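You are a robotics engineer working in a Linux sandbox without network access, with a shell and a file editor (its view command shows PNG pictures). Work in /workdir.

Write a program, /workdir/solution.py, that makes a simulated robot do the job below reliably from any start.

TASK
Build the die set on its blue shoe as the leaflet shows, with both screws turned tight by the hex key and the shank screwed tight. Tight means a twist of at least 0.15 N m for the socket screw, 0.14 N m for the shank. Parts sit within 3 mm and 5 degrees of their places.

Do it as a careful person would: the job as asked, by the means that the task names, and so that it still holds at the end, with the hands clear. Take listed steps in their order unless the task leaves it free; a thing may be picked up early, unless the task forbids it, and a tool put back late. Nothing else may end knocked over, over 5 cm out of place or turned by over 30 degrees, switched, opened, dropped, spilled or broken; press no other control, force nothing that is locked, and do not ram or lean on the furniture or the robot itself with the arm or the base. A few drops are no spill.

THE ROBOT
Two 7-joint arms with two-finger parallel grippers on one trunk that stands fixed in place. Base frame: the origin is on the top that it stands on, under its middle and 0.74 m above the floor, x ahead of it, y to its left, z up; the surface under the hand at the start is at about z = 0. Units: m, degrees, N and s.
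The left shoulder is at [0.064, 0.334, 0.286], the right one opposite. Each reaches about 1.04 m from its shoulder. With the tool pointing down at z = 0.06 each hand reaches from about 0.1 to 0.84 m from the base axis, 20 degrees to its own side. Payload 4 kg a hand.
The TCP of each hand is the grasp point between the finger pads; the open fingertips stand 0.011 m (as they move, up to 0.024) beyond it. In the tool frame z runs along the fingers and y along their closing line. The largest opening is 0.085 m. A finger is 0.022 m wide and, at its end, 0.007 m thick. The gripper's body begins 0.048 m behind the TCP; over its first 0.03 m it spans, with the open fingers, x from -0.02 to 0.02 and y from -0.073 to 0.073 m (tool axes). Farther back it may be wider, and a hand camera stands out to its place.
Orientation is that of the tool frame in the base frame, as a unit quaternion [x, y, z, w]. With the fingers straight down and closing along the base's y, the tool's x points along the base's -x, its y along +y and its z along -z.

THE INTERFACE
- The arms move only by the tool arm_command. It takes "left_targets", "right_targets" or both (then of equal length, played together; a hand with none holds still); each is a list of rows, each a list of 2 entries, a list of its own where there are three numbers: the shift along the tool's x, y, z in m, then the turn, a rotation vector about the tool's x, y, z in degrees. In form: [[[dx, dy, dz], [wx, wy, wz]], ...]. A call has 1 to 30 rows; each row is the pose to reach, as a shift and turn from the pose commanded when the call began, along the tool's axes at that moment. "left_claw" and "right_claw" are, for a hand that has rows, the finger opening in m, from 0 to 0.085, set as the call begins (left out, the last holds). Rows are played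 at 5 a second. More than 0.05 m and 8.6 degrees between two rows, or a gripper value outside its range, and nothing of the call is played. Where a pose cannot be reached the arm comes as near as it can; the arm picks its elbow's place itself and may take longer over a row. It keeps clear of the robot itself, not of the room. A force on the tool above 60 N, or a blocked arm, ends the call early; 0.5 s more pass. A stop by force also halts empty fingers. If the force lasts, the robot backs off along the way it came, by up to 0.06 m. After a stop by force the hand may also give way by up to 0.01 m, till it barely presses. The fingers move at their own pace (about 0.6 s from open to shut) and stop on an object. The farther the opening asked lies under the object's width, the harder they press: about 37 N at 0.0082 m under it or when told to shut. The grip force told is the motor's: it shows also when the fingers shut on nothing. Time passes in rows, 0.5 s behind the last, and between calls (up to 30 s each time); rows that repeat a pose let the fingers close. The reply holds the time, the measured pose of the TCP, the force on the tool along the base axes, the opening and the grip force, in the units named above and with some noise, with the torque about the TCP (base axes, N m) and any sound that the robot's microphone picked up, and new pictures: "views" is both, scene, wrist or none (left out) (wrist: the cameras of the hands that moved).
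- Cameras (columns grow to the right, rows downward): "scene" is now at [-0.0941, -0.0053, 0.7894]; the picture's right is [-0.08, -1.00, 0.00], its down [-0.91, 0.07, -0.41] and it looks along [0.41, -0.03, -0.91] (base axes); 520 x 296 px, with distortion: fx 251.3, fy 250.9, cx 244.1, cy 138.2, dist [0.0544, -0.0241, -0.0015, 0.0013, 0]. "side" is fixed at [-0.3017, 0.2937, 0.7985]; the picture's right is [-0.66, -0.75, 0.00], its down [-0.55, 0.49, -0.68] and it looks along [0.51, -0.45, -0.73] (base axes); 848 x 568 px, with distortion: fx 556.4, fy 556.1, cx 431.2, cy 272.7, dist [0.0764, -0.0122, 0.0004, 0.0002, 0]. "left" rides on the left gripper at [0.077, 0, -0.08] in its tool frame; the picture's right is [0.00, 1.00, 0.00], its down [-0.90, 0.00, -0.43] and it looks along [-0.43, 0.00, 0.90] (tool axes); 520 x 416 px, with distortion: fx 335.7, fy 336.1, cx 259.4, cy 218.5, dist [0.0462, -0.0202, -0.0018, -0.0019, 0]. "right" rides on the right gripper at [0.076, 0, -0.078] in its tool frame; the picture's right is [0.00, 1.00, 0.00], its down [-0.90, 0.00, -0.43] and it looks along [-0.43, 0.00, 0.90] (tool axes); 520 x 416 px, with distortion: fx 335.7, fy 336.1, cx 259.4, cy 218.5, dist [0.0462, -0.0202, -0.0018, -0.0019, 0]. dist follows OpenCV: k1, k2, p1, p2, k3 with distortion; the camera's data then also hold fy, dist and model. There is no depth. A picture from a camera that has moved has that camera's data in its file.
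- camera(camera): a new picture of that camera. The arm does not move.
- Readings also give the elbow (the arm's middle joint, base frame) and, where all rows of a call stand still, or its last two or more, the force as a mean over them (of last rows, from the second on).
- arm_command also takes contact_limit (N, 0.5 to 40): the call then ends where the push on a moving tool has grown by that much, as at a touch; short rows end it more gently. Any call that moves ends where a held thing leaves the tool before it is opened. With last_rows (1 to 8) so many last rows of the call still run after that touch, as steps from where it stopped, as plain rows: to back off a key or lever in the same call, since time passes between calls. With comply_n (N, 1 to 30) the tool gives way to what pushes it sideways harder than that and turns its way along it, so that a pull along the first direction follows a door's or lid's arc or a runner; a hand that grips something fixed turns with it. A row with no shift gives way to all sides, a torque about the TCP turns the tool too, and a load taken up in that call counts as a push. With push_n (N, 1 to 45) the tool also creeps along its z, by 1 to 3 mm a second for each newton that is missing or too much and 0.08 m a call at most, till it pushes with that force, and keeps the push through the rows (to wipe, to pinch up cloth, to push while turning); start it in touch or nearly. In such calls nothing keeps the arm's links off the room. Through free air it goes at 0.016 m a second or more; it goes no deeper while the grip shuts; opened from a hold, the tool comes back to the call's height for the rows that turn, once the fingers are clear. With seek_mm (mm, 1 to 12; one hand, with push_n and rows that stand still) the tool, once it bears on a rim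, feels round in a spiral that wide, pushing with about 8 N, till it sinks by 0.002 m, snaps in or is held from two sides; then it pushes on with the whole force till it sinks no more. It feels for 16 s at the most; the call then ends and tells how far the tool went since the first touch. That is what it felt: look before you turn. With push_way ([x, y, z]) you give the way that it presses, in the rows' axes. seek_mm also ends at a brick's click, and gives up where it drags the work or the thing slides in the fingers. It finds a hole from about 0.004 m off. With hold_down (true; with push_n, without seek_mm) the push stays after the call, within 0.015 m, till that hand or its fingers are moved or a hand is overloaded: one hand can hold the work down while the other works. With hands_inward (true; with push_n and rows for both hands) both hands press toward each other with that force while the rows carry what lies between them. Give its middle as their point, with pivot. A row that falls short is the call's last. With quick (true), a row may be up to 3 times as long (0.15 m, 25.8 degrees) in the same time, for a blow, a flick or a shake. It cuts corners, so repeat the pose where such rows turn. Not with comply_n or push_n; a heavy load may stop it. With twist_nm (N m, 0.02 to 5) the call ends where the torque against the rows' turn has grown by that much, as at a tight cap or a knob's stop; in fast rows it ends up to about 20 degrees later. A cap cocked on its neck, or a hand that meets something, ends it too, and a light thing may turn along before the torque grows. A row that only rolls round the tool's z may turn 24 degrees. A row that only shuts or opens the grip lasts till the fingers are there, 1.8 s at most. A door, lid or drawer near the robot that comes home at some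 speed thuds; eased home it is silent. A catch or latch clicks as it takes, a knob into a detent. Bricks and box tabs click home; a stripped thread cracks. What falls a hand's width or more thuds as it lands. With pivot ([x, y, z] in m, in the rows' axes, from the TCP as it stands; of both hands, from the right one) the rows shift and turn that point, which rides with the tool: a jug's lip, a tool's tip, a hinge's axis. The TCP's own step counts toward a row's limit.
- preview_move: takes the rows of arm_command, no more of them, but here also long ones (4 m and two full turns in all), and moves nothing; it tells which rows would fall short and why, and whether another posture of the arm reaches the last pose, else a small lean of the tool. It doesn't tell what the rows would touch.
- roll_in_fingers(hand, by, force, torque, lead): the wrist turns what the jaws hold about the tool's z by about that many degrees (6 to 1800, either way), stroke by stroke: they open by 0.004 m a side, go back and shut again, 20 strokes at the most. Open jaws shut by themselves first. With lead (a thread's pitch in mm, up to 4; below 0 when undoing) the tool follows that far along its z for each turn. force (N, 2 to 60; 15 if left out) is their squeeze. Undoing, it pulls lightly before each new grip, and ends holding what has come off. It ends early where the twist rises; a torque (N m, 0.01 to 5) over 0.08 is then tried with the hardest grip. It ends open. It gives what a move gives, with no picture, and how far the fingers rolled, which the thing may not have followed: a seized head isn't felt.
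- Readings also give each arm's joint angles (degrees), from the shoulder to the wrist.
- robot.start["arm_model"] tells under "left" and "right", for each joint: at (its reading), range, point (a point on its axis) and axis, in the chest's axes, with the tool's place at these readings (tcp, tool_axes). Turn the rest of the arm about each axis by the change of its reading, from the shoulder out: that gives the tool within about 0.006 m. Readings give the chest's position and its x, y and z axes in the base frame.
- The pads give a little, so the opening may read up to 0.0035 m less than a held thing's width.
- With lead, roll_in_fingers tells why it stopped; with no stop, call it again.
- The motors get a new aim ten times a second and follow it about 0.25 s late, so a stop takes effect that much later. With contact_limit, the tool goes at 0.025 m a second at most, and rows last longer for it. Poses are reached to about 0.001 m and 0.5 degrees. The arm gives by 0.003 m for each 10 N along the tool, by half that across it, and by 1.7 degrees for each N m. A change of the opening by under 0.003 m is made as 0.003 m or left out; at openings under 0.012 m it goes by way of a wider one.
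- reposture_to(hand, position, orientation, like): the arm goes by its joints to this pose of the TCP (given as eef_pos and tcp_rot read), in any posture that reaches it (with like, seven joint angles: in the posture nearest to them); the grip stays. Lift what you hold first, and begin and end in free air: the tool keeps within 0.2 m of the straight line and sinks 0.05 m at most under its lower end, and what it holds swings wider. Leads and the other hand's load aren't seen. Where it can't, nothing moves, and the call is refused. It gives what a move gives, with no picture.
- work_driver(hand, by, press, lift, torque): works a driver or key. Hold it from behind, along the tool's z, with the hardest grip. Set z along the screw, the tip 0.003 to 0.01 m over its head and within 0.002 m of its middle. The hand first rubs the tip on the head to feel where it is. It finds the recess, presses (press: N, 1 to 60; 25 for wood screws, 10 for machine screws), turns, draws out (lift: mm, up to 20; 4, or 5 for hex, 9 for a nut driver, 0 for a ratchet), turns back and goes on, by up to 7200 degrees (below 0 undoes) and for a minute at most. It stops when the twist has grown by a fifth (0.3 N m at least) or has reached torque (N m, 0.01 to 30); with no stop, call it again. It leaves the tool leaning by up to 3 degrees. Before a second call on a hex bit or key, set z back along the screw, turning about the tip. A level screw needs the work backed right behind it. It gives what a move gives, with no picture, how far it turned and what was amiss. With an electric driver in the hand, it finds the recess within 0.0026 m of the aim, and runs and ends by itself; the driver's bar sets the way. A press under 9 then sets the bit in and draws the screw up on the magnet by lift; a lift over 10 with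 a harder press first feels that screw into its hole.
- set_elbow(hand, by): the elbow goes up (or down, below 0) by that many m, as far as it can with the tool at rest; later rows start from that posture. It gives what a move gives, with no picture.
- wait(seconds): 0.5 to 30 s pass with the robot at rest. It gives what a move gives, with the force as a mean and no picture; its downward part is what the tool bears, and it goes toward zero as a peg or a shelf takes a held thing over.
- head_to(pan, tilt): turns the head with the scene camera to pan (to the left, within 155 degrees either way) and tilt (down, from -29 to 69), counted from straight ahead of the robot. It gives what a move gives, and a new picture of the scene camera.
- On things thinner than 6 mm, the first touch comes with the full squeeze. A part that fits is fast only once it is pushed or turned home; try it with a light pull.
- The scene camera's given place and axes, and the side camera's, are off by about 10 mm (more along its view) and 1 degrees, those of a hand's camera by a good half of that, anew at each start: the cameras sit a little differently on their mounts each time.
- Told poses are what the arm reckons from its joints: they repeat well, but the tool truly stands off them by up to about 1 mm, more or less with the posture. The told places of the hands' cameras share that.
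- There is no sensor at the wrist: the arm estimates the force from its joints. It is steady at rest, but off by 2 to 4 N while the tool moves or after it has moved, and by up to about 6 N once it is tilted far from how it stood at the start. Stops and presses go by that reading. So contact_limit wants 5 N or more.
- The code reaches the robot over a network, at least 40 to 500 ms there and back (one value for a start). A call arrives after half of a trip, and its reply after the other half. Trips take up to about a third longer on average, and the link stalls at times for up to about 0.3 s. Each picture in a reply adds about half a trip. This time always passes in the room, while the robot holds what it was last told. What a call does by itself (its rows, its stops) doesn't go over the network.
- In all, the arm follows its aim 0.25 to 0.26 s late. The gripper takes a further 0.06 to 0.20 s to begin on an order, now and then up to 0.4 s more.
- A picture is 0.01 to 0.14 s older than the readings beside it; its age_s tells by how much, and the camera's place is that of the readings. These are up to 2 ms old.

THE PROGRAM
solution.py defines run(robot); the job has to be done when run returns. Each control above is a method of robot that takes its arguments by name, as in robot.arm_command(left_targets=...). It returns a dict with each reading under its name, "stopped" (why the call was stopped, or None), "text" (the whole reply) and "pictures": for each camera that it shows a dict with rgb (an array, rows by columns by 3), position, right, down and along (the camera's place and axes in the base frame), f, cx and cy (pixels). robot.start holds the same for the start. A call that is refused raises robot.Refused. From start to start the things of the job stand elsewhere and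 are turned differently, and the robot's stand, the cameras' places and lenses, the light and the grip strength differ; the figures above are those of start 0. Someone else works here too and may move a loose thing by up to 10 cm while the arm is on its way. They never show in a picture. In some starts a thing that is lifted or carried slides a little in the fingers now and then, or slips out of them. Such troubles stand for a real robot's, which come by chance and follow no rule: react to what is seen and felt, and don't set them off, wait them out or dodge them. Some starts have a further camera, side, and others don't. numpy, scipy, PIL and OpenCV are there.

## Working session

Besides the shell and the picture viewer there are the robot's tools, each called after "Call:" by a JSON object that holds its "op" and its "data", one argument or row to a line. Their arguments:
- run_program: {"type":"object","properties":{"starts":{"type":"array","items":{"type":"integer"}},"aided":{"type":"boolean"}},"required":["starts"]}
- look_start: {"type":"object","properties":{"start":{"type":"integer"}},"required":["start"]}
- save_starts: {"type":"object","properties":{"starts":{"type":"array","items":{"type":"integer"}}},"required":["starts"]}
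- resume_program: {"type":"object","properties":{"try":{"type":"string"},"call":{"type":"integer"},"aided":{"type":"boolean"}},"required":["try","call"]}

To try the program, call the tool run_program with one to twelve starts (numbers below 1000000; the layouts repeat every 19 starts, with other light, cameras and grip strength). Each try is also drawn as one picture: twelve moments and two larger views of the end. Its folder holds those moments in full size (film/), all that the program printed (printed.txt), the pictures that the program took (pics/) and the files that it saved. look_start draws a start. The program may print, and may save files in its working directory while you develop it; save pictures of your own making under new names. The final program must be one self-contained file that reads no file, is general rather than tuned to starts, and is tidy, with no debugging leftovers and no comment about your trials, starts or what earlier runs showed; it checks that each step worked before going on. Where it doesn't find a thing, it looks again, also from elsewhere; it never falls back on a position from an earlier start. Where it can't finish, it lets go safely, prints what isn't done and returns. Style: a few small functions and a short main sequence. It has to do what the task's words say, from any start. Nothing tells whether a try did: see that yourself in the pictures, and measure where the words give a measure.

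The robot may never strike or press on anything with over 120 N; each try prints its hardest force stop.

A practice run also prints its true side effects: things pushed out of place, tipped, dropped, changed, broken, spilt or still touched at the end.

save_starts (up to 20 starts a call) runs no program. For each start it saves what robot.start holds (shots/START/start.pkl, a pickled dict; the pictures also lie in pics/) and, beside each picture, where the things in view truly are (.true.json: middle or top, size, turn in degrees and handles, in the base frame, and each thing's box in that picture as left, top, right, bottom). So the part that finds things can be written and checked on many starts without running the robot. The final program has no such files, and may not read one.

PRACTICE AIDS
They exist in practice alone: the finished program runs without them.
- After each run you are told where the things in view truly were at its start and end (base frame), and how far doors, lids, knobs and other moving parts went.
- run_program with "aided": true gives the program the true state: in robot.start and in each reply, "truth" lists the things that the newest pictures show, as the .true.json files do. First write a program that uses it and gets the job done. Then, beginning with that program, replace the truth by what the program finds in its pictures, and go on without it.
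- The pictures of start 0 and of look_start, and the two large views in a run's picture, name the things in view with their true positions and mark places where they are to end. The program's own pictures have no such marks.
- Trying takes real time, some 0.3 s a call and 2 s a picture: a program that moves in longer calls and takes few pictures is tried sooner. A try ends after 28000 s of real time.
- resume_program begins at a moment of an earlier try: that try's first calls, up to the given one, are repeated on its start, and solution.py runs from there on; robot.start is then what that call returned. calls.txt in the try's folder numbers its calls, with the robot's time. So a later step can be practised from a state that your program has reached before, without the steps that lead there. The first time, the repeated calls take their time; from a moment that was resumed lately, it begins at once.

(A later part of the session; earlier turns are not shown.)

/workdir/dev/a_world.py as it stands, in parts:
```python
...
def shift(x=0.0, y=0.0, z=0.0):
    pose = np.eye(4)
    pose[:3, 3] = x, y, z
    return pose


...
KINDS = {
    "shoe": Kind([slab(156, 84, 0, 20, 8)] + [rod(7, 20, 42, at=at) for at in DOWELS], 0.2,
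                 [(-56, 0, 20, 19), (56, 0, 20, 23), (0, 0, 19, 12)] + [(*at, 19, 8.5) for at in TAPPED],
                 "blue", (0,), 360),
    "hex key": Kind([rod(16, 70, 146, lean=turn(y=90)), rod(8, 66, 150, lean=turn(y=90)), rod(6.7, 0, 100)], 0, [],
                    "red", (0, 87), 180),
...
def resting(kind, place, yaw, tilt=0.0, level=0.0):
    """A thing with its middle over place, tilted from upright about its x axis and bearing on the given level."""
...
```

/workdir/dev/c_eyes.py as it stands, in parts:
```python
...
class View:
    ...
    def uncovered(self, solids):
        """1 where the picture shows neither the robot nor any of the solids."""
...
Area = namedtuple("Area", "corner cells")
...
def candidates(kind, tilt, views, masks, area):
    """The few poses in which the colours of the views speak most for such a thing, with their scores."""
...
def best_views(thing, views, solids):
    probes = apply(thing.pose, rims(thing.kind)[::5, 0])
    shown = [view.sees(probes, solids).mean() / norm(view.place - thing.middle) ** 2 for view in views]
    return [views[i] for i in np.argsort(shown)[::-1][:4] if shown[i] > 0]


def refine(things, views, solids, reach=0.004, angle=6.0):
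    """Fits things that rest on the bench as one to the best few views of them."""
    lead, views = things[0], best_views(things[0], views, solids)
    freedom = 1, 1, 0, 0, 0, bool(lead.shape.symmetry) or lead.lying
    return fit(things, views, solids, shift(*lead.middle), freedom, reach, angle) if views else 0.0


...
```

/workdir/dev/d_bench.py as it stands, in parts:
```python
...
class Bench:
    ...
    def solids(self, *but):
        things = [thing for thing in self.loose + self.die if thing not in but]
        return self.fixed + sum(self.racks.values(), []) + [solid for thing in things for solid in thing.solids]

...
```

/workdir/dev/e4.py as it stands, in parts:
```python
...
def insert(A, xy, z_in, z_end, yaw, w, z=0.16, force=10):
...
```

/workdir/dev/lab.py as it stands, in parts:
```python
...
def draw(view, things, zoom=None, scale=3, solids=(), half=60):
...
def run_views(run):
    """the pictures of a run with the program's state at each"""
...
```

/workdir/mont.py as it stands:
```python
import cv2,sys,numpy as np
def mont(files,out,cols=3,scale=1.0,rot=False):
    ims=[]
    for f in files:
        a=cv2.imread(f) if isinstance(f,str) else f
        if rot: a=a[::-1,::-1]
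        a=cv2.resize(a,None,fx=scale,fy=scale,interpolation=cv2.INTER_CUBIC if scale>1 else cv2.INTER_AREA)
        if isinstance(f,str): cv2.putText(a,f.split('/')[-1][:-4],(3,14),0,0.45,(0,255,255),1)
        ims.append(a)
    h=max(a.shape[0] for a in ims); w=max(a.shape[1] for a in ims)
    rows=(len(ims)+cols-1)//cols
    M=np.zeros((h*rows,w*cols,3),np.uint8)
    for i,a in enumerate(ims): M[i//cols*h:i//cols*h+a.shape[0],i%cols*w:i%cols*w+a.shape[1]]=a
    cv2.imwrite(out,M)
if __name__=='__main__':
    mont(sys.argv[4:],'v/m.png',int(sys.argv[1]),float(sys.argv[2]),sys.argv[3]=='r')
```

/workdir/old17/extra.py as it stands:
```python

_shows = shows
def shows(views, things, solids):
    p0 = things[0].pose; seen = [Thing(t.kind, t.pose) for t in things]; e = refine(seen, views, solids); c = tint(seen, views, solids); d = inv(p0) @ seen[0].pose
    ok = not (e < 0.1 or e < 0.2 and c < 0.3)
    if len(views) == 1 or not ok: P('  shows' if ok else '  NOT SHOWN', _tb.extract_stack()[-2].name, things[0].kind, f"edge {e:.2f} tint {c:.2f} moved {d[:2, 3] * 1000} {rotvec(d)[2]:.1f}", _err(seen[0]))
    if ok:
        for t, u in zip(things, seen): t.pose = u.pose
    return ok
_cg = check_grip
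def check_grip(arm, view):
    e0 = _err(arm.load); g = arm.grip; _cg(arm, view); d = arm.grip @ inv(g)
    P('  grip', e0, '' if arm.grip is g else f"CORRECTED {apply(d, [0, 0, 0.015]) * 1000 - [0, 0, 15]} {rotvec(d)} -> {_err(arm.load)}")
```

```bash
cd /workdir && cat > t48.py <<'E'
import sys; sys.path.insert(0,'dev')
from lab import *
ims=[]
A=run_views('017_start34'); V=[v for v in A if 151<=v.n<=213 and v.caller in('<listcomp>','sweep')]; B=[v for v in A if v.n>213][0].bench
S=B.solids(*[t for t in B.loose if t.kind=='bush'])
print([ (np.round(s.frame[:3,3],3),s.half) for s in B.fixed[-1:]],[t for t in A[0].truth if t['name']=='leaflet'])
t=resting('bush',(0.574,-0.188),-86,90)
for v in best_views(t,V,S)[:2]:
    im=draw(v,[t],scale=1); m=v.uncovered(S); im[m==0]=im[m==0]//2+np.uint8([100,0,0]); ims.append(cv2.resize(im,(390,312)))
t=resting('bush',(0.483,0.174),210,90); print(refine([t],V,S))
for v in best_views(t,V,S)[:3]: ims.append(cv2.resize(draw(v,[t],t.middle,8,half=22),(390,312)))
A=run_views('017_start42'); k=[i for i,v in enumerate(A) if v.caller=='take'][0]; V=[v for v in A[:k] if v.cam!='scene'][:24]; b=A[k].bench
print([(t.kind,t.middle) for t in b.loose if t.kind=='punch'],[t['centre'] for v in V for t in v.truth if t['name']=='punch'][:1])
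S=b.solids(*[t for t in b.loose if t.kind in('punch','bush')]); area=Area(b.frame @ shift(-0.56, -0.34), (520, 295)); masks=[v.uncovered(S) for v in V]
R=[(sc*refine([t],V,S,0.004,12),sc,t) for tilt in KINDS['punch'].rests for sc,t in candidates('punch',tilt,V,masks,area)]
R.sort(key=lambda r:-r[0])
for r in R[:6]: print(round(r[0],3),round(r[1],2),r[2].middle,r[2].pose[2,2])
for r in R[:5]:
    v=best_views(r[2],V,S)[0]; ims.append(cv2.resize(draw(v,[r[2]],r[2].middle,3,half=60),(390,312)))
cv2.imwrite('v/a.png',np.vstack([np.hstack(ims[i:i+5]) for i in (0,5)]))
E
python3 t48.py
```

```text
[(array([ 0.632, -0.023,  0.132]), array([0.25 , 0.001, 0.148]))] []
0.17622163085749581
[('punch', array([0.014, 0.506, 0.028]))] [[0.25, -0.147, 0.007]]
0.157 0.51 [0.014 0.506 0.028] 1.0
0.141 0.75 [ 0.25  -0.146  0.007] 0.06975647374412523
0.09 0.6 [ 0.203 -0.014  0.028] -1.0
0.088 0.49 [0.218 0.327 0.007] 0.06975647374412523
0.081 0.49 [0.218 0.328 0.007] 0.06975647374412523
0.079 0.49 [0.25  0.303 0.007] 0.06975647374412523
```

View /workdir/v/a.png

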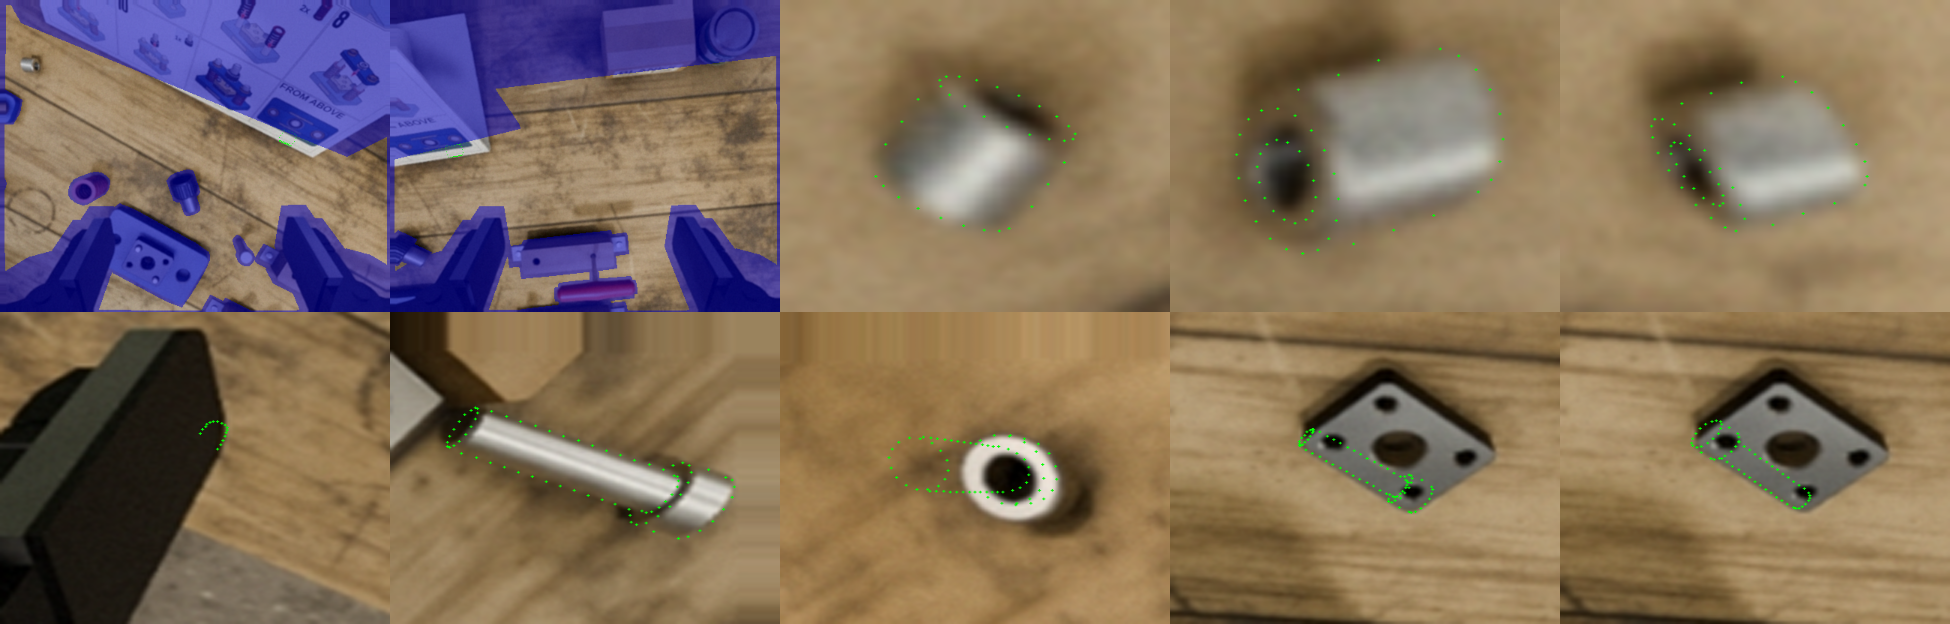

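```bash
cd /workdir; ls; ls dev; wc -l dev/*.py; cat build.py; cat dev/a_world.py
```

```text
build.py
dev
ed.py
fix6.pkl
held17.pkl
keylog.py
klog.py
mont.py
old17
pa.txt
pb.txt
pics
plan_test.py
runs
sh_a.pkl
sh_b.pkl
shots
solution.py
start0
t1.py
t10.py
t11.py
t12.py
t13.py
t14.py
t15.py
t16.py
t17.py
t18.py
t19.py
t2.py
t20.py
t21.py
t22.py
t23.py
t24.py
t25.py
t26.py
t3.py
t30.py
t31.py
t32.py
t33.py
t34.py
t35.py
t36.py
t37.py
t38.py
t39.py
t4.py
t40.py
t41.py
t42.py
t43.py
t44.py
t45.py
t46.py
t47.py
t48.py
t5.py
t6.py
t7.py
t8.py
t9.py
tools_truth.py
v
a_world.py
b_arm.py
base0.py
base1.py
c_eyes.py
cam.py
d_bench.py
e1.py
e2.py
e3.py
e4.py
e5.py
e6.py
e7.py
e_build.py
extra.py
extra_head.py
fake.py
lab.py
wrap.py
   183 dev/a_world.py
   224 dev/b_arm.py
    37 dev/base0.py
    67 dev/base1.py
   271 dev/c_eyes.py
    62 dev/cam.py
   479 dev/d_bench.py
    27 dev/e1.py
    35 dev/e2.py
    46 dev/e3.py
    87 dev/e4.py
    38 dev/e5.py
    57 dev/e6.py
    22 dev/e7.py
   194 dev/e_build.py
    19 dev/extra.py
    28 dev/extra_head.py
    27 dev/fake.py
    73 dev/lab.py
    87 dev/wrap.py
  2063 total
"""python3 build.py final | dev [stop=STEP] [resume=RUN:STEP]"""
import sys, glob, pickle
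core='\n\n\n'.join(open(p).read().strip() for p in sorted(glob.glob('dev/[a-e]_*.py')))+'\n'
if sys.argv[1]=='final': open('solution.py','w').write(core)
else:
    o=dict(a.split('=',1) for a in sys.argv[2:]); res=tuple(o['resume'].split(':')) if 'resume' in o else None
    open('solution.py','w').write(core+f"\n\nSTOP_AT={o.get('stop')!r}\nRESUME={res!r}\nEXTRA={open('dev/extra.py').read()!r}\n"+open('dev/wrap.py').read())
    if res: print('call',pickle.load(open(f"runs/{res[0]}/state_{res[1].replace(' ','_')}.pkl",'rb'))['n'])
compile(open('solution.py').read(),'solution.py','exec')
"""Builds the die set on its shoe: die block, bush, stripper plate, screws, pillars, springs, top plate, punch, shank."""
from collections import Counter, namedtuple
from functools import cache
from itertools import combinations, islice, product

import cv2
import numpy as np
from scipy.ndimage import maximum_filter, maximum_filter1d, uniform_filter1d
from scipy.optimize import least_squares
from scipy.spatial.transform import Rotation

MM = 0.001
UP = np.array([0.0, 0.0, 1.0])
inv, norm = np.linalg.inv, np.linalg.norm


class Trouble(Exception):
    """A step did not go as it should."""


# ---------------------------------------------------------------- poses (4 x 4 matrices; m and degrees)

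def shift(x=0.0, y=0.0, z=0.0):
    pose = np.eye(4)
    pose[:3, 3] = x, y, z
    return pose


def turn(x=0.0, y=0.0, z=0.0):
    pose = np.eye(4)
    pose[:3, :3] = cv2.Rodrigues(np.radians([x, y, z]))[0]
    return pose


def apply(pose, points):
    return np.asarray(points) @ pose[:3, :3].T + pose[:3, 3]


def rotvec(pose):
    return Rotation.from_matrix(pose[:3, :3]).as_rotvec(degrees=True)


def heading(way):
    return np.degrees(np.arctan2(way[1], way[0]))


def wrap(angle):
    return (angle + 180) % 360 - 180


def swing(start, end):
    """The shortest turn that takes one direction into another."""
    axis = np.cross(start, end)
    if norm(axis) < 1e-9:
        return turn(x=0 if np.dot(start, end) > 0 else 180)
    return turn(*axis / norm(axis) * np.degrees(np.arctan2(norm(axis), np.dot(start, end))))


def downward(place, yaw, pitch=0.0):
    """A tool pose with the fingers down and the camera toward yaw."""
    return shift(*place) @ turn(z=yaw) @ turn(x=180) @ turn(y=pitch)


def camera_pose(picture):
    pose = shift(*picture["position"])
    pose[:3, :3] = Rotation.from_matrix(np.c_[picture["right"], picture["down"], picture["along"]]).as_matrix()
    return pose


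def line(start, goal, step=0.04):
    """Poses along the straight line to the goal."""
    way, angle = goal[:3, 3] - start[:3, 3], rotvec(inv(start) @ goal)
    count = min(int(max(norm(way) / step, norm(angle) / 8)) + 1, 30)
    return [shift(*way * k / count) @ start @ turn(*angle * k / count) for k in range(1, count + 1)]


# ---------------------------------------------------------------- the shapes of things (given in mm)

Solid = namedtuple("Solid", "frame half corner")


def slab(length, width, foot, top, corner=0.0, at=(0, 0), lean=np.eye(4)):
    """A prism with rounded corners."""
    frame = shift(at[0] * MM, at[1] * MM, (foot + top) / 2 * MM) @ lean
    return Solid(frame, np.array([length, width, top - foot]) / 2 * MM, corner * MM)


def rod(diameter, foot, top, **where):
    return slab(diameter, diameter, foot, top, diameter / 2, **where)


def link(start, end, radius):
    """A rod between two points (m)."""
    frame = shift(*(start + end) / 2) @ swing(UP, end - start)
    return Solid(frame, np.array([radius, radius, norm(end - start) / 2]), radius)


def placed(pose, solids):
    return [solid._replace(frame=pose @ solid.frame) for solid in solids]


def distance(points, solids):
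    """From each point to the nearest solid; below zero inside."""
    nearest = np.full(points.shape[:-1], 1.0)
    for frame, half, corner in solids:
        q = np.abs((points - frame[:3, 3]) @ frame[:3, :3]) - half + [corner, corner, 0]
        side = np.hypot(*np.moveaxis(np.maximum(q[..., :2], 0), -1, 0)) + np.minimum(q[..., :2].max(-1), 0) - corner
        gap = np.hypot(np.maximum(side, 0), np.maximum(q[..., 2], 0)) + np.minimum(np.maximum(side, q[..., 2]), 0)
        nearest = np.minimum(nearest, gap)
    return nearest


def skin(solid, spacing):
    """Points that cover a solid's surface."""
    axes = [np.linspace(-h, h, 2 * int(np.ceil(h / spacing)) + 1) for h in solid.half]
    points = np.stack(np.meshgrid(*axes), -1).reshape(-1, 3)
    points = points[(np.abs(points) > solid.half - 1e-9).any(1)]
    core = np.clip(points[:, :2], solid.corner - solid.half[:2], solid.half[:2] - solid.corner)
    out = points[:, :2] - core
    points[:, :2] = core + out * np.minimum(1, solid.corner / np.maximum(norm(out, axis=1, keepdims=True), 1e-9))
    return apply(solid.frame, points)


Kind = namedtuple("Kind", "solids bevel rings colour rests symmetry", defaults=((0, 90), 0))
DOWELS, TAPPED, BORES = [(-21, 14), (21, -14)], [(21, 14), (-21, -14)], {"thin pillar": -56, "thick pillar": 56}
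CORNER_HOLES = DOWELS + TAPPED

# solids: the most striking one first; rings: x, y, z and diameter of the rims of holes; rests: the tilts in which
# the thing can lie; symmetry: the turn about its axis that leaves it alike (0 for round things)
KINDS = {
    "shoe": Kind([slab(156, 84, 0, 20, 8)] + [rod(7, 20, 42, at=at) for at in DOWELS], 0.2,
                 [(-56, 0, 20, 19), (56, 0, 20, 23), (0, 0, 19, 12)] + [(*at, 19, 8.5) for at in TAPPED],
                 "blue", (0,), 360),
    "hex key": Kind([rod(16, 70, 146, lean=turn(y=90)), rod(8, 66, 150, lean=turn(y=90)), rod(6.7, 0, 100)], 0, [],
                    "red", (0, 87), 180),
    "spring": Kind([rod(30.4, 0, 50)], 0, [(0, 0, 50, 21)], "red"),
    "stripper plate": Kind([slab(60, 48, 0, 12, 4)], 0.2, [(0, 0, 11, 11.5)] + [(*at, 11, 8.5) for at in CORNER_HOLES],
                           "brass", (0,), 180),
    "top plate": Kind([slab(146, 40, 0, 12, 10), rod(25, 12, 19, at=(-56, 0)), rod(29, 12, 19, at=(56, 0)),
                       rod(26.5, 12, 20.5)], 0.2, [(-56, 0, 19, 16.5), (56, 0, 19, 20.5), (0, 0, 19.5, 10.5)],
                      "blue", (0,), 360),
    "die block": Kind([slab(60, 48, 0, 16, 4)], 0.2, [(0, 0, 15, 20.5)] + [(*at, 15, 8.3) for at in CORNER_HOLES],
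                      "grey", (0,), 180),
    "thick pillar": Kind([rod(20, 0, 100)], 1.5, [], "grey"),
    "thin pillar": Kind([rod(16, 0, 100)], 1.6, [], "grey"),
    "shank": Kind([rod(35, 0, 24), rod(20, 24, 52)], 1.2, [], "grey", (0, 106, 91)),
    "screw": Kind([rod(13, 38, 46), rod(8, 0, 38)], 0.5, [], "dark", (86, 180)),
    "punch": Kind([rod(16, 46, 56), rod(10, 0, 46)], 0.3, [], "grey", (0, 86, 180)),
    "bush": Kind([rod(20, 0, 16)], 0.8, [(0, 0, 16, 10.5)], "grey"),
    "leaflet": Kind([slab(420, 2, -16, 281, lean=turn(x=-26.8))], 0, [], "grey", (0,), 360),
}


class Thing:
    def __init__(self, kind, pose):
        self.kind, self.pose, self.shape = kind, pose, KINDS[kind]
        self.height = max(solid.frame[2, 3] + np.abs(solid.frame[2, :3]) @ solid.half for solid in self.shape.solids)

    @property
    def solids(self):
        return placed(self.pose, self.shape.solids)

    @property
    def middle(self):
        return apply(self.pose, UP * self.height / 2)

    @property
    def upright(self):
        return self.pose[2, 2] > 0.9

    @property
    def lying(self):
        return abs(self.pose[2, 2]) < 0.9


def resting(kind, place, yaw, tilt=0.0, level=0.0):
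    """A thing with its middle over place, tilted from upright about its x axis and bearing on the given level."""
    thing = Thing(kind, turn(z=yaw) @ turn(x=tilt))
    lowest = min(skin(solid, 0.01)[:, 2].min() for solid in thing.solids)
    thing.pose = shift(*(np.asarray(place[:2]) - thing.middle[:2]), level - lowest) @ thing.pose
    return thing
```

```bash
cd /workdir; cat dev/c_eyes.py
```

```text
# ---------------------------------------------------------------- pictures

def colour_maps(rgb):
    """How much each pixel is of each colour (0 to 1), judged against the wood of the bench."""
    r, g, b = cv2.split(np.log(cv2.GaussianBlur(np.float32(rgb), (0, 0), 0.7) + 12))
    tones = np.dstack([r - g, b - g, (r + g + b) / 3])
    wood = tones[(abs(tones[..., 0] - 0.22) < 0.17) & (abs(tones[..., 1] + 0.35) < 0.25) & (tones[..., 2] > 4.3)]
    wood = np.median(np.float32([*wood[::23], (0.17, -0.29, 4.9)]), axis=0)
    richness = np.clip((wood[0] - wood[1]) / 0.47, 0.6, 1.1)
    warm, cool, light = cv2.split((tones - wood) / np.float32([richness, richness, 1]))
    red = np.clip((warm + 0.5 * cool - 0.09) / 0.1, 0, 1)
    blue = np.clip((-warm - 0.22) / 0.1, 0, 1)
    dark = np.clip((-light - 0.8) / 0.6, 0, 1) * np.clip((cool + 0.12) / 0.12, 0, 1) * (1 - red)
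    steel = np.clip((0.5 * cool - 0.8 * warm - 0.15 * np.clip(light, -0.25, 0.3) - 0.1) / 0.07, 0, 1)
    grey = np.maximum(steel * (1 - red), dark)
    glare = np.clip((light - 0.3) / 0.1, 0, 1) * (1 - red)
    brass = np.maximum(np.clip((-warm - np.maximum(0.53 * cool, 0.3 * cool) - 0.035) / 0.04, 0, 1), glare) * (1 - blue)
    return {"grey": grey, "dark": dark, "blue": (blue + grey) / 2, "red": red, "brass": brass}


class View:
    """A picture freed of its distortion, the place of its camera, and the solids that stood in the way."""

    def __init__(self, picture, blockers, told, mount=None):
        self.lens = np.array([[picture["f"], 0, picture["cx"]], [0, picture.get("fy", picture["f"]), picture["cy"]], UP])
        self.size, self.blockers = picture["rgb"].shape[1::-1], blockers
        distortion = np.array(picture.get("dist", np.zeros(5)), float)
        maps = cv2.initUndistortRectifyMap(self.lens, distortion, None, self.lens, self.size, cv2.CV_32FC1)
        self.rgb = cv2.remap(picture["rgb"], *maps, cv2.INTER_CUBIC, borderMode=cv2.BORDER_REPLICATE)
        self.frame = cv2.remap(np.ones(self.rgb.shape[:2], np.float32), *maps, cv2.INTER_NEAREST)
        self.colours, self.told = colour_maps(self.rgb), told
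        self.correct(np.zeros(6) if mount is None else mount)

    def correct(self, mount):
        self.pose = self.told @ shift(*mount[:3]) @ turn(*mount[3:])
        self.place, self.projection = self.pose[:3, 3], self.lens @ inv(self.pose)[:3]

    def carry(self, motion):
        """Moves the camera, and with it what stood in its way."""
        self.told, self.blockers = motion @ self.pose, placed(motion, self.blockers)
        self.correct(np.zeros(6))

    def pixels(self, points):
        own = apply(self.projection, points)
        return own[..., :2] / np.maximum(own[..., 2:], 0.01)

    def ground(self, pixels):
        ways = np.c_[pixels, np.ones(len(pixels))] @ (self.pose[:3, :3] @ inv(self.lens)).T
        return self.place - ways * self.place[2] / np.minimum(ways[:, 2:], -0.05)

    def in_the_way(self, solids):
        """The solids and the robot, less what carries the camera."""
        return [solid for solid in solids + self.blockers if distance(self.place, [solid]) > 0.022]

    def sees(self, points, solids):
        """Which of the points are in the picture and hidden by none of the solids."""
        sight, size = np.linspace(points.mean(0), self.place, 30), np.ptp(points, axis=0).max()
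        solids = [solid for solid in self.in_the_way(solids) if distance(sight, [solid]).min() < size + 0.02]
        length = norm(sight[-1] - sight[0])
        steps = np.geomspace(0.0025, length - 0.03, 36)
        probes = points[:, None] + (self.place - points[:, None]) * steps[:, None] / length
        clear = (distance(probes, solids) > 0.03 * steps - 0.0005).all(1)
        return clear & (sample(self.frame, self.pixels(points)[None])[0] > 0.99)

    def uncovered(self, solids):
        """1 where the picture shows neither the robot nor any of the solids."""
        mask = self.frame.copy()
        for solid in self.in_the_way(solids):
            points = skin(solid._replace(half=solid.half + 0.002), max(solid.half) / (2 if max(solid.half) < 0.1 else 12))
            points = points[(points - self.place) @ self.pose[:3, 2] > 0.02]
            if len(points):
                cv2.fillConvexPoly(mask, cv2.convexHull(np.int32(np.clip(self.pixels(points), -9999, 9999))), 0)
        return mask

    def from_above(self, image, area, level):
        """The image as a map of an area at that level."""
        plane = (shift(z=level) @ area.corner)[:, [0, 1, 3]] * [CELL, CELL, 1]
        return cv2.warpPerspective(image, self.projection @ plane, area.cells,
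                                   flags=cv2.INTER_LINEAR | cv2.WARP_INVERSE_MAP)


def sample(image, pixels):
    return cv2.remap(image, np.float32(pixels), None, cv2.INTER_LINEAR)


def calibrate(views):
    """How a hand's camera truly sits on its mount: its views must then agree on the grain of the bench top."""
    sift = cv2.SIFT_create(1500, contrastThreshold=0.008, enable_precise_upscale=True)
    found = [sift.detectAndCompute(cv2.cvtColor(view.rgb, cv2.COLOR_RGB2GRAY), None) for view in views]
    spots = [np.array([spot.pt for spot in keys]) for keys, _ in found]
    pairs = []
    for i, j in combinations(range(len(views)), 2):
        matches = cv2.BFMatcher().knnMatch(found[i][1], found[j][1], k=2)
        one, two = np.reshape([(a.queryIdx, a.trainIdx) for a, b in matches if a.distance < 0.8 * b.distance],
                              (-1, 2)).astype(int).T
        near = norm(views[i].ground(spots[i][one]) - views[j].ground(spots[j][two]), axis=1) < 0.03
        pairs.append((views[i], spots[i][one[near]], views[j], spots[j][two[near]]))

    def gaps(mount):
        for view in views:
            view.correct(mount)
        return np.concatenate([(a.ground(one) - b.ground(two))[:, :2].ravel() for a, one, b, two in pairs])

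    mount = np.zeros(6)
    for scale in (0.004, 0.001, 0.0004):
        mount = least_squares(gaps, mount, loss="cauchy", f_scale=scale, x_scale=[1, 1, 1, 200, 200, 200]).x
    gaps(mount)
    return mount


# ---------------------------------------------------------------- finding things

CELL, SPAN = 0.002, 160
Area = namedtuple("Area", "corner cells")
IN_RACK = {"thin pillar": 0.006, "thick pillar": 0.006, "hex key": 0.005}


@cache
def rims(kind):
    """Points on a kind's rims, each with a second one a little farther along."""
    shape = KINDS[kind]
    loops = [(frame @ shift(z=end * half[2]), half[:2] - shape.bevel * MM, corner - shape.bevel * MM)
             for frame, half, corner in shape.solids for end in (-1, 1)]
    loops += [(shift(x * MM, y * MM, z * MM), np.full(2, d / 2 * MM), d / 2 * MM) for x, y, z, d in shape.rings]
    pairs = []
    for frame, half, corner in loops:
        angles = np.radians(np.arange(1, 362, 2))
        ways = np.c_[np.cos(angles), np.sin(angles)]
        loop = np.sign(ways) * (half - corner) + ways * corner
        along = np.r_[0, np.cumsum(norm(np.diff(loop, axis=0), axis=1))]
        stops = np.linspace(0, along[-1], int(np.clip(along[-1] / 0.003, 16, 80)), endpoint=False)[:, None] + [0, 1e-4]
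        pairs.append(apply(frame, np.stack([*(np.interp(stops, along, column) for column in loop.T), 0 * stops], -1)))
    return np.concatenate(pairs)


def contours(thing, eye):
    """A thing's rims, and the lines along which its sides turn away from the eye."""
    pairs = [apply(thing.pose, rims(thing.kind))]
    for frame, half, corner in thing.solids:
        across = np.cross(UP, apply(inv(frame), eye))
        stops = np.linspace(-half[2], half[2], int(np.clip(half[2] / 0.0015, 3, 40)))[1:-1, None] + [0, 1e-4]
        for way in (across, -across):
            edge = np.sign(way) * (half - corner) + way / max(norm(way), 1e-9) * corner
            pairs.append(apply(frame, edge + stops[..., None] * UP))
    return np.concatenate(pairs)


def edge_profiles(view, things, solids, motions):
    """How strong an edge the picture shows across each visible contour point, at quarter-pixel steps,
    and by how many such steps each of the motions moves that point."""
    pairs = np.concatenate([contours(thing, view.place) for thing in things])
    pairs = pairs[view.sees(pairs[:, 0], solids + [solid for thing in things for solid in thing.solids])]
    if not len(pairs):
        return np.zeros((0, 2 * SPAN + 1)), np.zeros((0, len(motions)))
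    spots, ahead = view.pixels(pairs[:, 0]), view.pixels(pairs[:, 1])
    normals = (ahead - spots)[:, ::-1] * [1, -1] / norm(ahead - spots, axis=1, keepdims=True)
    strip = sample(np.float32(view.rgb), spots[:, None] + normals[:, None] * np.arange(-SPAN - 4, SPAN + 5)[:, None] / 4)
    step = norm((strip[:, 8:] - strip[:, :-8]) @ [[1 / 3, 2, 0], [1 / 3, -2, -2], [1 / 3, 0, 2]], axis=-1)
    step /= uniform_filter1d(strip.mean(-1), 49)[:, 4:-4] + 25
    rates = [((view.pixels(apply(motion, pairs[:, 0])) - spots) * normals).sum(1) * 4 for motion in motions]
    return step / (step + 0.4), np.transpose(rates)


def fit(things, views, solids, frame, freedom, reach, angle):
    """Moves the things together, by up to reach and angle about the frame's free axes, onto the edges in the views.
    Tells how plainly the views show their edges there."""
    limits = np.diag(np.repeat([reach, angle], 3))[np.array(freedom) > 0]
    trials = np.array(list(product(np.linspace(-1, 1, 11), repeat=len(limits))))

    def motion(step):
        return frame @ shift(*step[:3]) @ turn(*step[3:]) @ inv(frame)

    for _ in range(3):
        parts = [edge_profiles(view, things, solids, [motion(limit / 10) for limit in limits]) for view in views]
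        strength, rates = (np.concatenate(part) for part in zip(*parts))
        if len(strength) < 12:
            return 0.0
        blurred = maximum_filter1d(strength, 1 + 2 * int(np.abs(rates).sum(1).mean() / 2))
        stops = np.clip(np.rint(10 * trials @ rates.T).astype(int) + SPAN, 0, 2 * SPAN)
        scores = blurred[np.arange(len(strength)), stops].mean(1) - 0.01 * (trials ** 2).sum(1)
        step = motion(trials[scores.argmax()] @ limits)
        for thing in things:
            thing.pose = step @ thing.pose
        limits = limits / 3.5
    return strength[:, SPAN - 2:SPAN + 3].max(1).mean() - np.median(strength[:, SPAN - 40:SPAN + 41], axis=1).mean()


def template(thing):
    """Weights for a map from above: above zero on the thing, below zero round it."""
    cells = np.arange(-int(0.1 / CELL), int(0.1 / CELL) + 1) * CELL
    grid = np.stack(np.meshgrid(cells, cells, np.linspace(0, thing.middle[2] * 2, 12)), -1)
    gap = distance(grid, thing.solids).min(-1)
    on, round_it = gap < 0.0005, (gap > 0.002) & (gap < 0.008)
    for x, y, _, diameter in thing.shape.rings if thing.upright else ():
        on &= norm(grid[:, :, 0, :2] - [x * MM, y * MM], axis=-1) > diameter / 2 * MM
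    rim = int(np.abs(cells)[round_it.any(0) | round_it.any(1)].max() * 1.2 / CELL) + 1
    middle = slice(max(len(cells) // 2 - rim, 0), len(cells) // 2 + rim + 1)
    return np.float32(on / on.sum() - round_it / round_it.sum())[middle, middle]


def candidates(kind, tilt, views, masks, area):
    """The few poses in which the colours of the views speak most for such a thing, with their scores."""
    level = 0 if tilt else IN_RACK.get(kind, 0)
    model = resting(kind, (0, 0), 0, tilt, level)
    face = model.solids[0]
    height = face.frame[2, 3] + (face.half[2] if face.frame[2, 2] > 0.9 else 0)
    maps = sum(view.from_above(np.dstack([view.colours[model.shape.colour] * mask, mask]), area, height)
               for view, mask in zip(views, masks))
    field, weights = (maps[..., 0] + 0.03) / (maps[..., 1] + 0.1), template(model)
    yaws = np.arange(0, 360 if model.lying else model.shape.symmetry or 1, 10)
    turns = [cv2.getRotationMatrix2D((len(weights) // 2,) * 2, -float(yaw), 1) for yaw in yaws]
    scores = np.array([cv2.filter2D(field, -1, cv2.warpAffine(weights, each, weights.shape)) for each in turns])
    best = scores.max(0)
    peaks = np.argwhere((best == maximum_filter(best, 11)) & (best > 0.25))
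    for row, column in sorted(peaks, key=lambda peak: -best[tuple(peak)])[:4]:
        place, there = apply(area.corner, [column * CELL, row * CELL, 0]), scores[:, row, column]
        for step in range(0, len(yaws), 3):
            index = (there.argmax() + step) % len(yaws)
            if step == 18 or there[index] > 0.85 * there.max():
                yield there.max(), resting(kind, place, heading(area.corner[:, 0]) + yaws[index], tilt, level)


def best_views(thing, views, solids):
    probes = apply(thing.pose, rims(thing.kind)[::5, 0])
    shown = [view.sees(probes, solids).mean() / norm(view.place - thing.middle) ** 2 for view in views]
    return [views[i] for i in np.argsort(shown)[::-1][:4] if shown[i] > 0]


def refine(things, views, solids, reach=0.004, angle=6.0):
    """Fits things that rest on the bench as one to the best few views of them."""
    lead, views = things[0], best_views(things[0], views, solids)
    freedom = 1, 1, 0, 0, 0, bool(lead.shape.symmetry) or lead.lying
    return fit(things, views, solids, shift(*lead.middle), freedom, reach, angle) if views else 0.0


def find(kind, views, solids, area):
    """A thing of that kind in the area, apart from the solids; None if the views show none."""
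    masks = [view.uncovered(solids) for view in views]
    guesses = [guess for tilt in KINDS[kind].rests for guess in candidates(kind, tilt, views, masks, area)]
    found, most = None, 0.055
    for score, thing in sorted(guesses, key=lambda guess: -guess[0]):
        if score * 0.45 > most:
            score *= refine([thing], views, solids, 0.004, 12 if thing.lying else 6)
            found, most = (thing, score) if score > most else (found, most)
    return found


def tint(things, views, solids):
    """How much the top of the first thing has its colour in the views."""
    top = skin(things[0].solids[0], 0.004)
    top = top[top[:, 2] > top[:, 2].max() - 0.003]
    solids = solids + [solid for thing in things[1:] for solid in thing.solids]
    tones = [sample(view.colours[things[0].shape.colour], view.pixels(top)[None])[0, view.sees(top, solids)]
             for view in best_views(things[0], views, solids)]
    return np.concatenate(tones + [[0.0]]).mean()


def copies(things):
    return [Thing(thing.kind, thing.pose) for thing in things]


def shows(views, things, solids):
    """Whether the views show the things about where they are thought to be; if so, fits them to the views."""
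    near, far = copies(things), copies(things)
    fits = (refine(near, views, solids), near), (refine(far, views, solids, 0.013, 18) - 0.04, far)
    plain, seen = max(fits, key=lambda pair: pair[0])
    if plain < 0.14 or plain < 0.2 and tint(seen, views, solids) < 0.3:
        return False
    for thing, better in zip(things, seen):
        thing.pose = better.pose
    return True
```

```bash
cd /workdir; cat dev/b_arm.py
```

```text
# ---------------------------------------------------------------- the arms

OPEN = 0.085
STILL = [[0, 0, 0], [0, 0, 0]]
HAND_BODY = [slab(38, 86, -100, -66, 8), slab(36, 56, -66, -48), slab(20, 36, -120, -82, at=(-43, 0)),
             slab(26, 28, -111, -85, at=(79, 0), lean=turn(y=-25)), slab(36, 14, -122, -102, at=(52, 0)),
             rod(78, -160, -99), slab(50, 92, -172, -133, 8, at=(58, 0)), rod(86, -310, -160)]
BODY_POINTS = np.concatenate([skin(solid, max(0.015, min(solid.half) * 0.75)) for solid in HAND_BODY])


def fingertip(opening):
    """How far the fingertips stand beyond the TCP."""
    return np.interp(opening, [0, 0.016, 0.035, 0.048, 0.06, 0.07, OPEN],
                     [0.024, 0.0244, 0.0232, 0.0214, 0.019, 0.0164, 0.011])


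def bar(start, end, width):
    """A link of a finger between two pivots (their y and z in the tool's frame)."""
    frame = shift(0, *(start + end) / 2 * MM) @ turn(x=heading(end - start)) @ turn(y=90)
    return Solid(frame, np.array([7, norm(end - start) / 2 + 7, width / 2]) * MM, 7 * MM)


def finger_solids(opening):
    tip, gap = fingertip(opening) / MM, opening / 2 / MM
    root, joint, heel, knuckle, drive = np.array([(13, -77), (gap + 7.5, tip - 44.5), (gap + 25.5, tip - 51),
                                                  (min(56 + gap / 3, 62), -63.5 - 0.56 * gap), (36, -83)])
    finger = [slab(22, 7.5, tip - 38, tip, at=(0, gap + 3.75)), slab(15, 7, tip - 38, tip - 6, at=(0, gap + 10)),
              bar(root, joint, 38), bar(joint, heel, 27), bar(heel, knuckle, 27), bar(knuckle, drive, 14)]
    return finger + placed(turn(z=180), finger)


@cache
def finger_points(millimetres):
    return np.concatenate([skin(solid, 0.012) for solid in finger_solids(millimetres * MM)])


def outline(opening, load=()):
    """Points on the fingers and on what they carry, in the tool's frame."""
    return np.concatenate([finger_points(round(opening / MM))] + [skin(solid, 0.011) for solid in load])


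class Arm:
    def __init__(self, robot, name):
        self.robot, self.name = robot, name
        self.side = 1 if name == "left" else -1
        model = robot.start["arm_model"][name]
        points = np.array(model["point"]) + robot.start["chest position"]
        self.shoulder = np.array([*points[0, :2], points[1, 2]])
        self.upper, self.fore = norm(points[3] - points[1]), norm(points[5] - points[3])
        self.hand = norm(np.array(model["tcp"]) - model["point"][5])
        self.base = link(self.shoulder * [1, 1, 0], self.shoulder + UP * 0.06, 0.058)
        self.wound = model["at"][6] * model["axis"][6][2]
        self.mount = self.load = self.grip = self.hold = None
        self.read(robot.start)
        self.home, self.camera = self.pose, inv(self.pose) @ camera_pose(robot.start["pictures"][name])

    def read(self, reply):
        self.pose = shift(*reply[f"{self.name}_eef_pos"])
        self.pose[:3, :3] = Rotation.from_quat(reply[f"{self.name}_tcp_rot"]).as_matrix()
        self.opening = reply[f"{self.name}_grip_width"]
        self.joints = reply[f"{self.name}_joint angles"]
        self.elbow = np.array(reply[f"{self.name}_elbow"])
        if self.load:
            self.load.pose = self.pose @ self.grip
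        return reply

    def is_at(self, pose, within):
        miss = inv(self.pose) @ pose
        return max(norm(miss[:3, 3]), 0.1 * norm(np.radians(rotvec(miss)))) < within

    def wrist(self, pose):
        return pose[:3, 3] - self.hand * pose[:3, 2]

    def posture(self, pose):
        """The lean, bend, roll, nod and spin of the joints for a tool pose with the elbow up, and the elbow's place."""
        way = self.wrist(pose) - self.shoulder
        bend = np.arccos(np.clip((way @ way - self.upper ** 2 - self.fore ** 2) / (2 * self.upper * self.fore), -1, 1))
        lean = np.arctan2(norm(way[:2]), way[2])
        lean -= np.arctan2(self.fore * np.sin(bend), self.upper + self.fore * np.cos(bend))
        upper_arm = turn(z=heading(way)) @ turn(y=np.degrees(lean))
        rest = (upper_arm @ turn(y=np.degrees(bend)))[:3, :3].T @ pose[:3, :3]
        angles = (np.degrees(lean), np.degrees(bend), heading(rest[:, 2]),
                  np.degrees(np.arccos(np.clip(rest[2, 2], -1, 1))), heading([rest[2, 0], -rest[2, 1]]))
        return angles, self.shoulder + upper_arm[:3, 2] * self.upper

    def slack(self, pose):
        """How many degrees the posture for a pose keeps from the nearest limit or stretched joint."""
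        lean, bend, roll, nod, spin = self.posture(pose)[0]
        return min(lean + 2, bend - 15, 143 - bend, 120 - abs(roll), nod - 10, 113 - nod, 168 - abs(spin))

    def solids(self, pose, elbow):
        return ([self.base, link(self.shoulder, elbow, 0.058), link(elbow, self.wrist(pose), 0.055)]
                + placed(pose, HAND_BODY + finger_solids(self.opening)))

    def clearance(self, poses, points, solids):
        """The least room between the solids and this arm at any of the poses; points are those of outline()."""
        poses = np.array(poses)
        places, axes = poses[:, None, :3, 3], poses[:, :3, :3].transpose(0, 2, 1)
        spine = places + np.outer([0.04, -0.04, -0.12, -0.2, -0.28], UP) @ axes
        joints = np.array([[self.wrist(pose), self.posture(pose)[1], self.shoulder] for pose in poses])
        limbs = np.linspace(joints[:, :2], joints[:, 1:], 8)
        tips, body = places + points @ axes, places + BODY_POINTS @ axes
        room = min(body[..., 2].min() - 0.004, distance(limbs, solids).min() - 0.06)
        for solid in solids + [self.base]:
            near = distance(spine, [solid]).min(1) < 0.15
            if near.any():
                room = min(room, distance(tips[near], [solid]).min(), distance(body[near], [solid]).min() - 0.002)
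        return room

    def polar(self, pose):
        """A tool pose as the wrist's bearing and reach from the shoulder, the height, the tilt and the spin."""
        way = self.wrist(pose) - self.shoulder
        own = turn(z=-heading(way)) @ pose
        tilt = swing(-UP, own[:3, 2])
        return np.array([heading(way), norm(way[:2]), pose[2, 3], *rotvec(tilt)[:2], heading((tilt.T @ own)[:, 0])])

    def unpolar(self, bearing, reach, height, tilt_x=0.0, tilt_y=0.0, spin=0.0):
        pose = turn(z=bearing) @ turn(tilt_x, tilt_y) @ downward((0, 0, 0), spin)
        place = self.shoulder + apply(turn(z=bearing), [reach, 0, 0]) + self.hand * pose[:3, 2]
        return shift(place[0], place[1], height) @ pose

    def arc(self, start, end):
        """Poses that lead round the shoulder from one pose to another, a row apart."""
        first, last = self.polar(start), self.polar(end)
        probe = [self.unpolar(*state) for state in np.linspace(first, last, 7)]
        steps = [inv(a) @ b for a, b in zip(probe, probe[1:])]
        pace = 0.028 if self.load else 0.046
        count = int(6 * max(max(norm(step[:3, 3]) / pace, norm(rotvec(step)) / 8) for step in steps)) + 1
        return [self.unpolar(*state) for state in np.linspace(first, last, count + 1)[1:]]

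    def route(self, start, goal, points, solids):
        """A low and roomy way up from the start, across and down to the goal, if need be with the arm drawn in
        on the way; None if there is none."""
        best, most = None, 0.003
        for drawn_in, floor in product((False, True), (0.07, 0.1, 0.135, 0.17, 0.22, 0.29, 0.04)):
            first, last = [shift(z=max(floor - apply(pose, points)[:, 2].min(), 0)) @ pose for pose in (start, goal)]
            stops = [first, last]
            if drawn_in:
                near, far = sorted(map(self.polar, stops), key=lambda state: state[1])
                bearing, _, height, *attitude = 0.3 * near + 0.7 * far
                stops.insert(1, self.unpolar(bearing, 0.38, height, *attitude))
            across = [pose for a, b in zip(stops, stops[1:]) for pose in self.arc(a, b)]
            if min(map(self.slack, across)) < 0:
                continue
            halves = [line(a, b, 0.03)[0] for a, b in zip([first] + across, across)]
            free = self.clearance(across + halves, points, solids)
            if free > most and self.clearance(line(start, first, 0.015) + line(last, goal, 0.015), points, solids) > 0.001:
                best, most = line(start, first) + across + line(last, goal), free + 0.002
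            if most > 0.017:
                break
        return best

    def rows(self, poses):
        rows, last = [], np.zeros(3)
        for pose in poses:
            step = inv(self.pose) @ pose
            angle = rotvec(step)
            last = min(angle, angle * (1 - 360 / max(norm(angle), 1e-9)), key=lambda a: norm(a - last))
            rows.append([step[:3, 3].tolist(), last.tolist()])
        return rows

    def can_follow(self, *legs):
        rows = self.rows([pose for leg in legs for pose in leg[::-int(np.ceil(len(leg) / (30 // len(legs))))][::-1]])
        return "fall short" not in self.robot.preview_move(**{f"{self.name}_targets": rows})["text"]

    def command(self, rows, opening=None, **options):
        """Plays the rows; tells why they were stopped, if they were."""
        if opening is not None:
            options[f"{self.name}_claw"] = float(np.clip(opening, 0, OPEN))
        stopped = self.read(self.robot.arm_command(**{f"{self.name}_targets": rows}, **options))["stopped"] or ""
        if self.load and "left the tool" in stopped:
            raise Trouble(f"the {self.load.kind} slipped out of the fingers")
        return stopped

    def follow(self, poses, opening=None):
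        """Goes through the poses in free air; tells whether the arm could reach the last."""
        for first in range(0, len(poses), 29):
            chunk = poses[first:first + 29]
            stopped = self.command(self.rows(chunk + chunk[-1:]), opening)
            if not stopped and not self.is_at(chunk[-1], 0.0015):
                stopped = self.command(self.rows(line(self.pose, chunk[-1], 0.01)))
            if stopped:
                raise Trouble(f"the {self.name} arm was {stopped}")
            if not self.is_at(chunk[-1], 0.004):
                return False
        return True

    def move(self, goal, opening=None, step=0.04):
        if not self.follow(line(self.pose, goal, step), opening):
            raise Trouble(f"the {self.name} arm did not get there")

    def travel(self, goal, solids):
        """Goes to the goal round the solids, if there is a way; tells whether it got there."""
        load = placed(self.grip, self.load.shape.solids) if self.load else []
        way = self.route(self.pose, goal, outline(self.opening, load), solids)
        if not (way and self.can_follow(way) and self.follow(way)):
            return False
        self.raise_elbow()
        return True

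    def feel(self, goal, force, step=0.005):
        """Goes straight to the goal, or till it meets that force; tells whether it did."""
        return bool(self.command(self.rows(line(self.pose, goal, step)), contact_limit=force))

    def fingers(self, opening):
        self.command([STILL], opening)

    def push(self, force, rows=10, **options):
        """Presses straight down with that force."""
        self.command([STILL] * rows, push_n=force, push_way=(-self.pose[2, :3]).tolist(), **options)

    def raise_elbow(self):
        """Brings the elbow back up to where the plans expect it."""
        if self.posture(self.pose)[1][2] > self.elbow[2] + 0.012:
            self.read(self.robot.set_elbow(hand=self.name, by=0.2))

    def face_front(self):
        """Turns the shoulder round if it reaches out backward, where it would soon come to the end of its range."""
        if abs(self.joints[2]) > 90:
            lean, bend, _, nod, _ = self.posture(self.pose)[0]
            self.read(self.robot.reposture_to(
                hand=self.name, position=self.pose[:3, 3].tolist(),
                orientation=Rotation.from_matrix(self.pose[:3, :3]).as_quat().tolist(),
                like=[-self.side * self.polar(self.pose)[0], lean, 0, bend, 0, nod, self.joints[6]]))
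```

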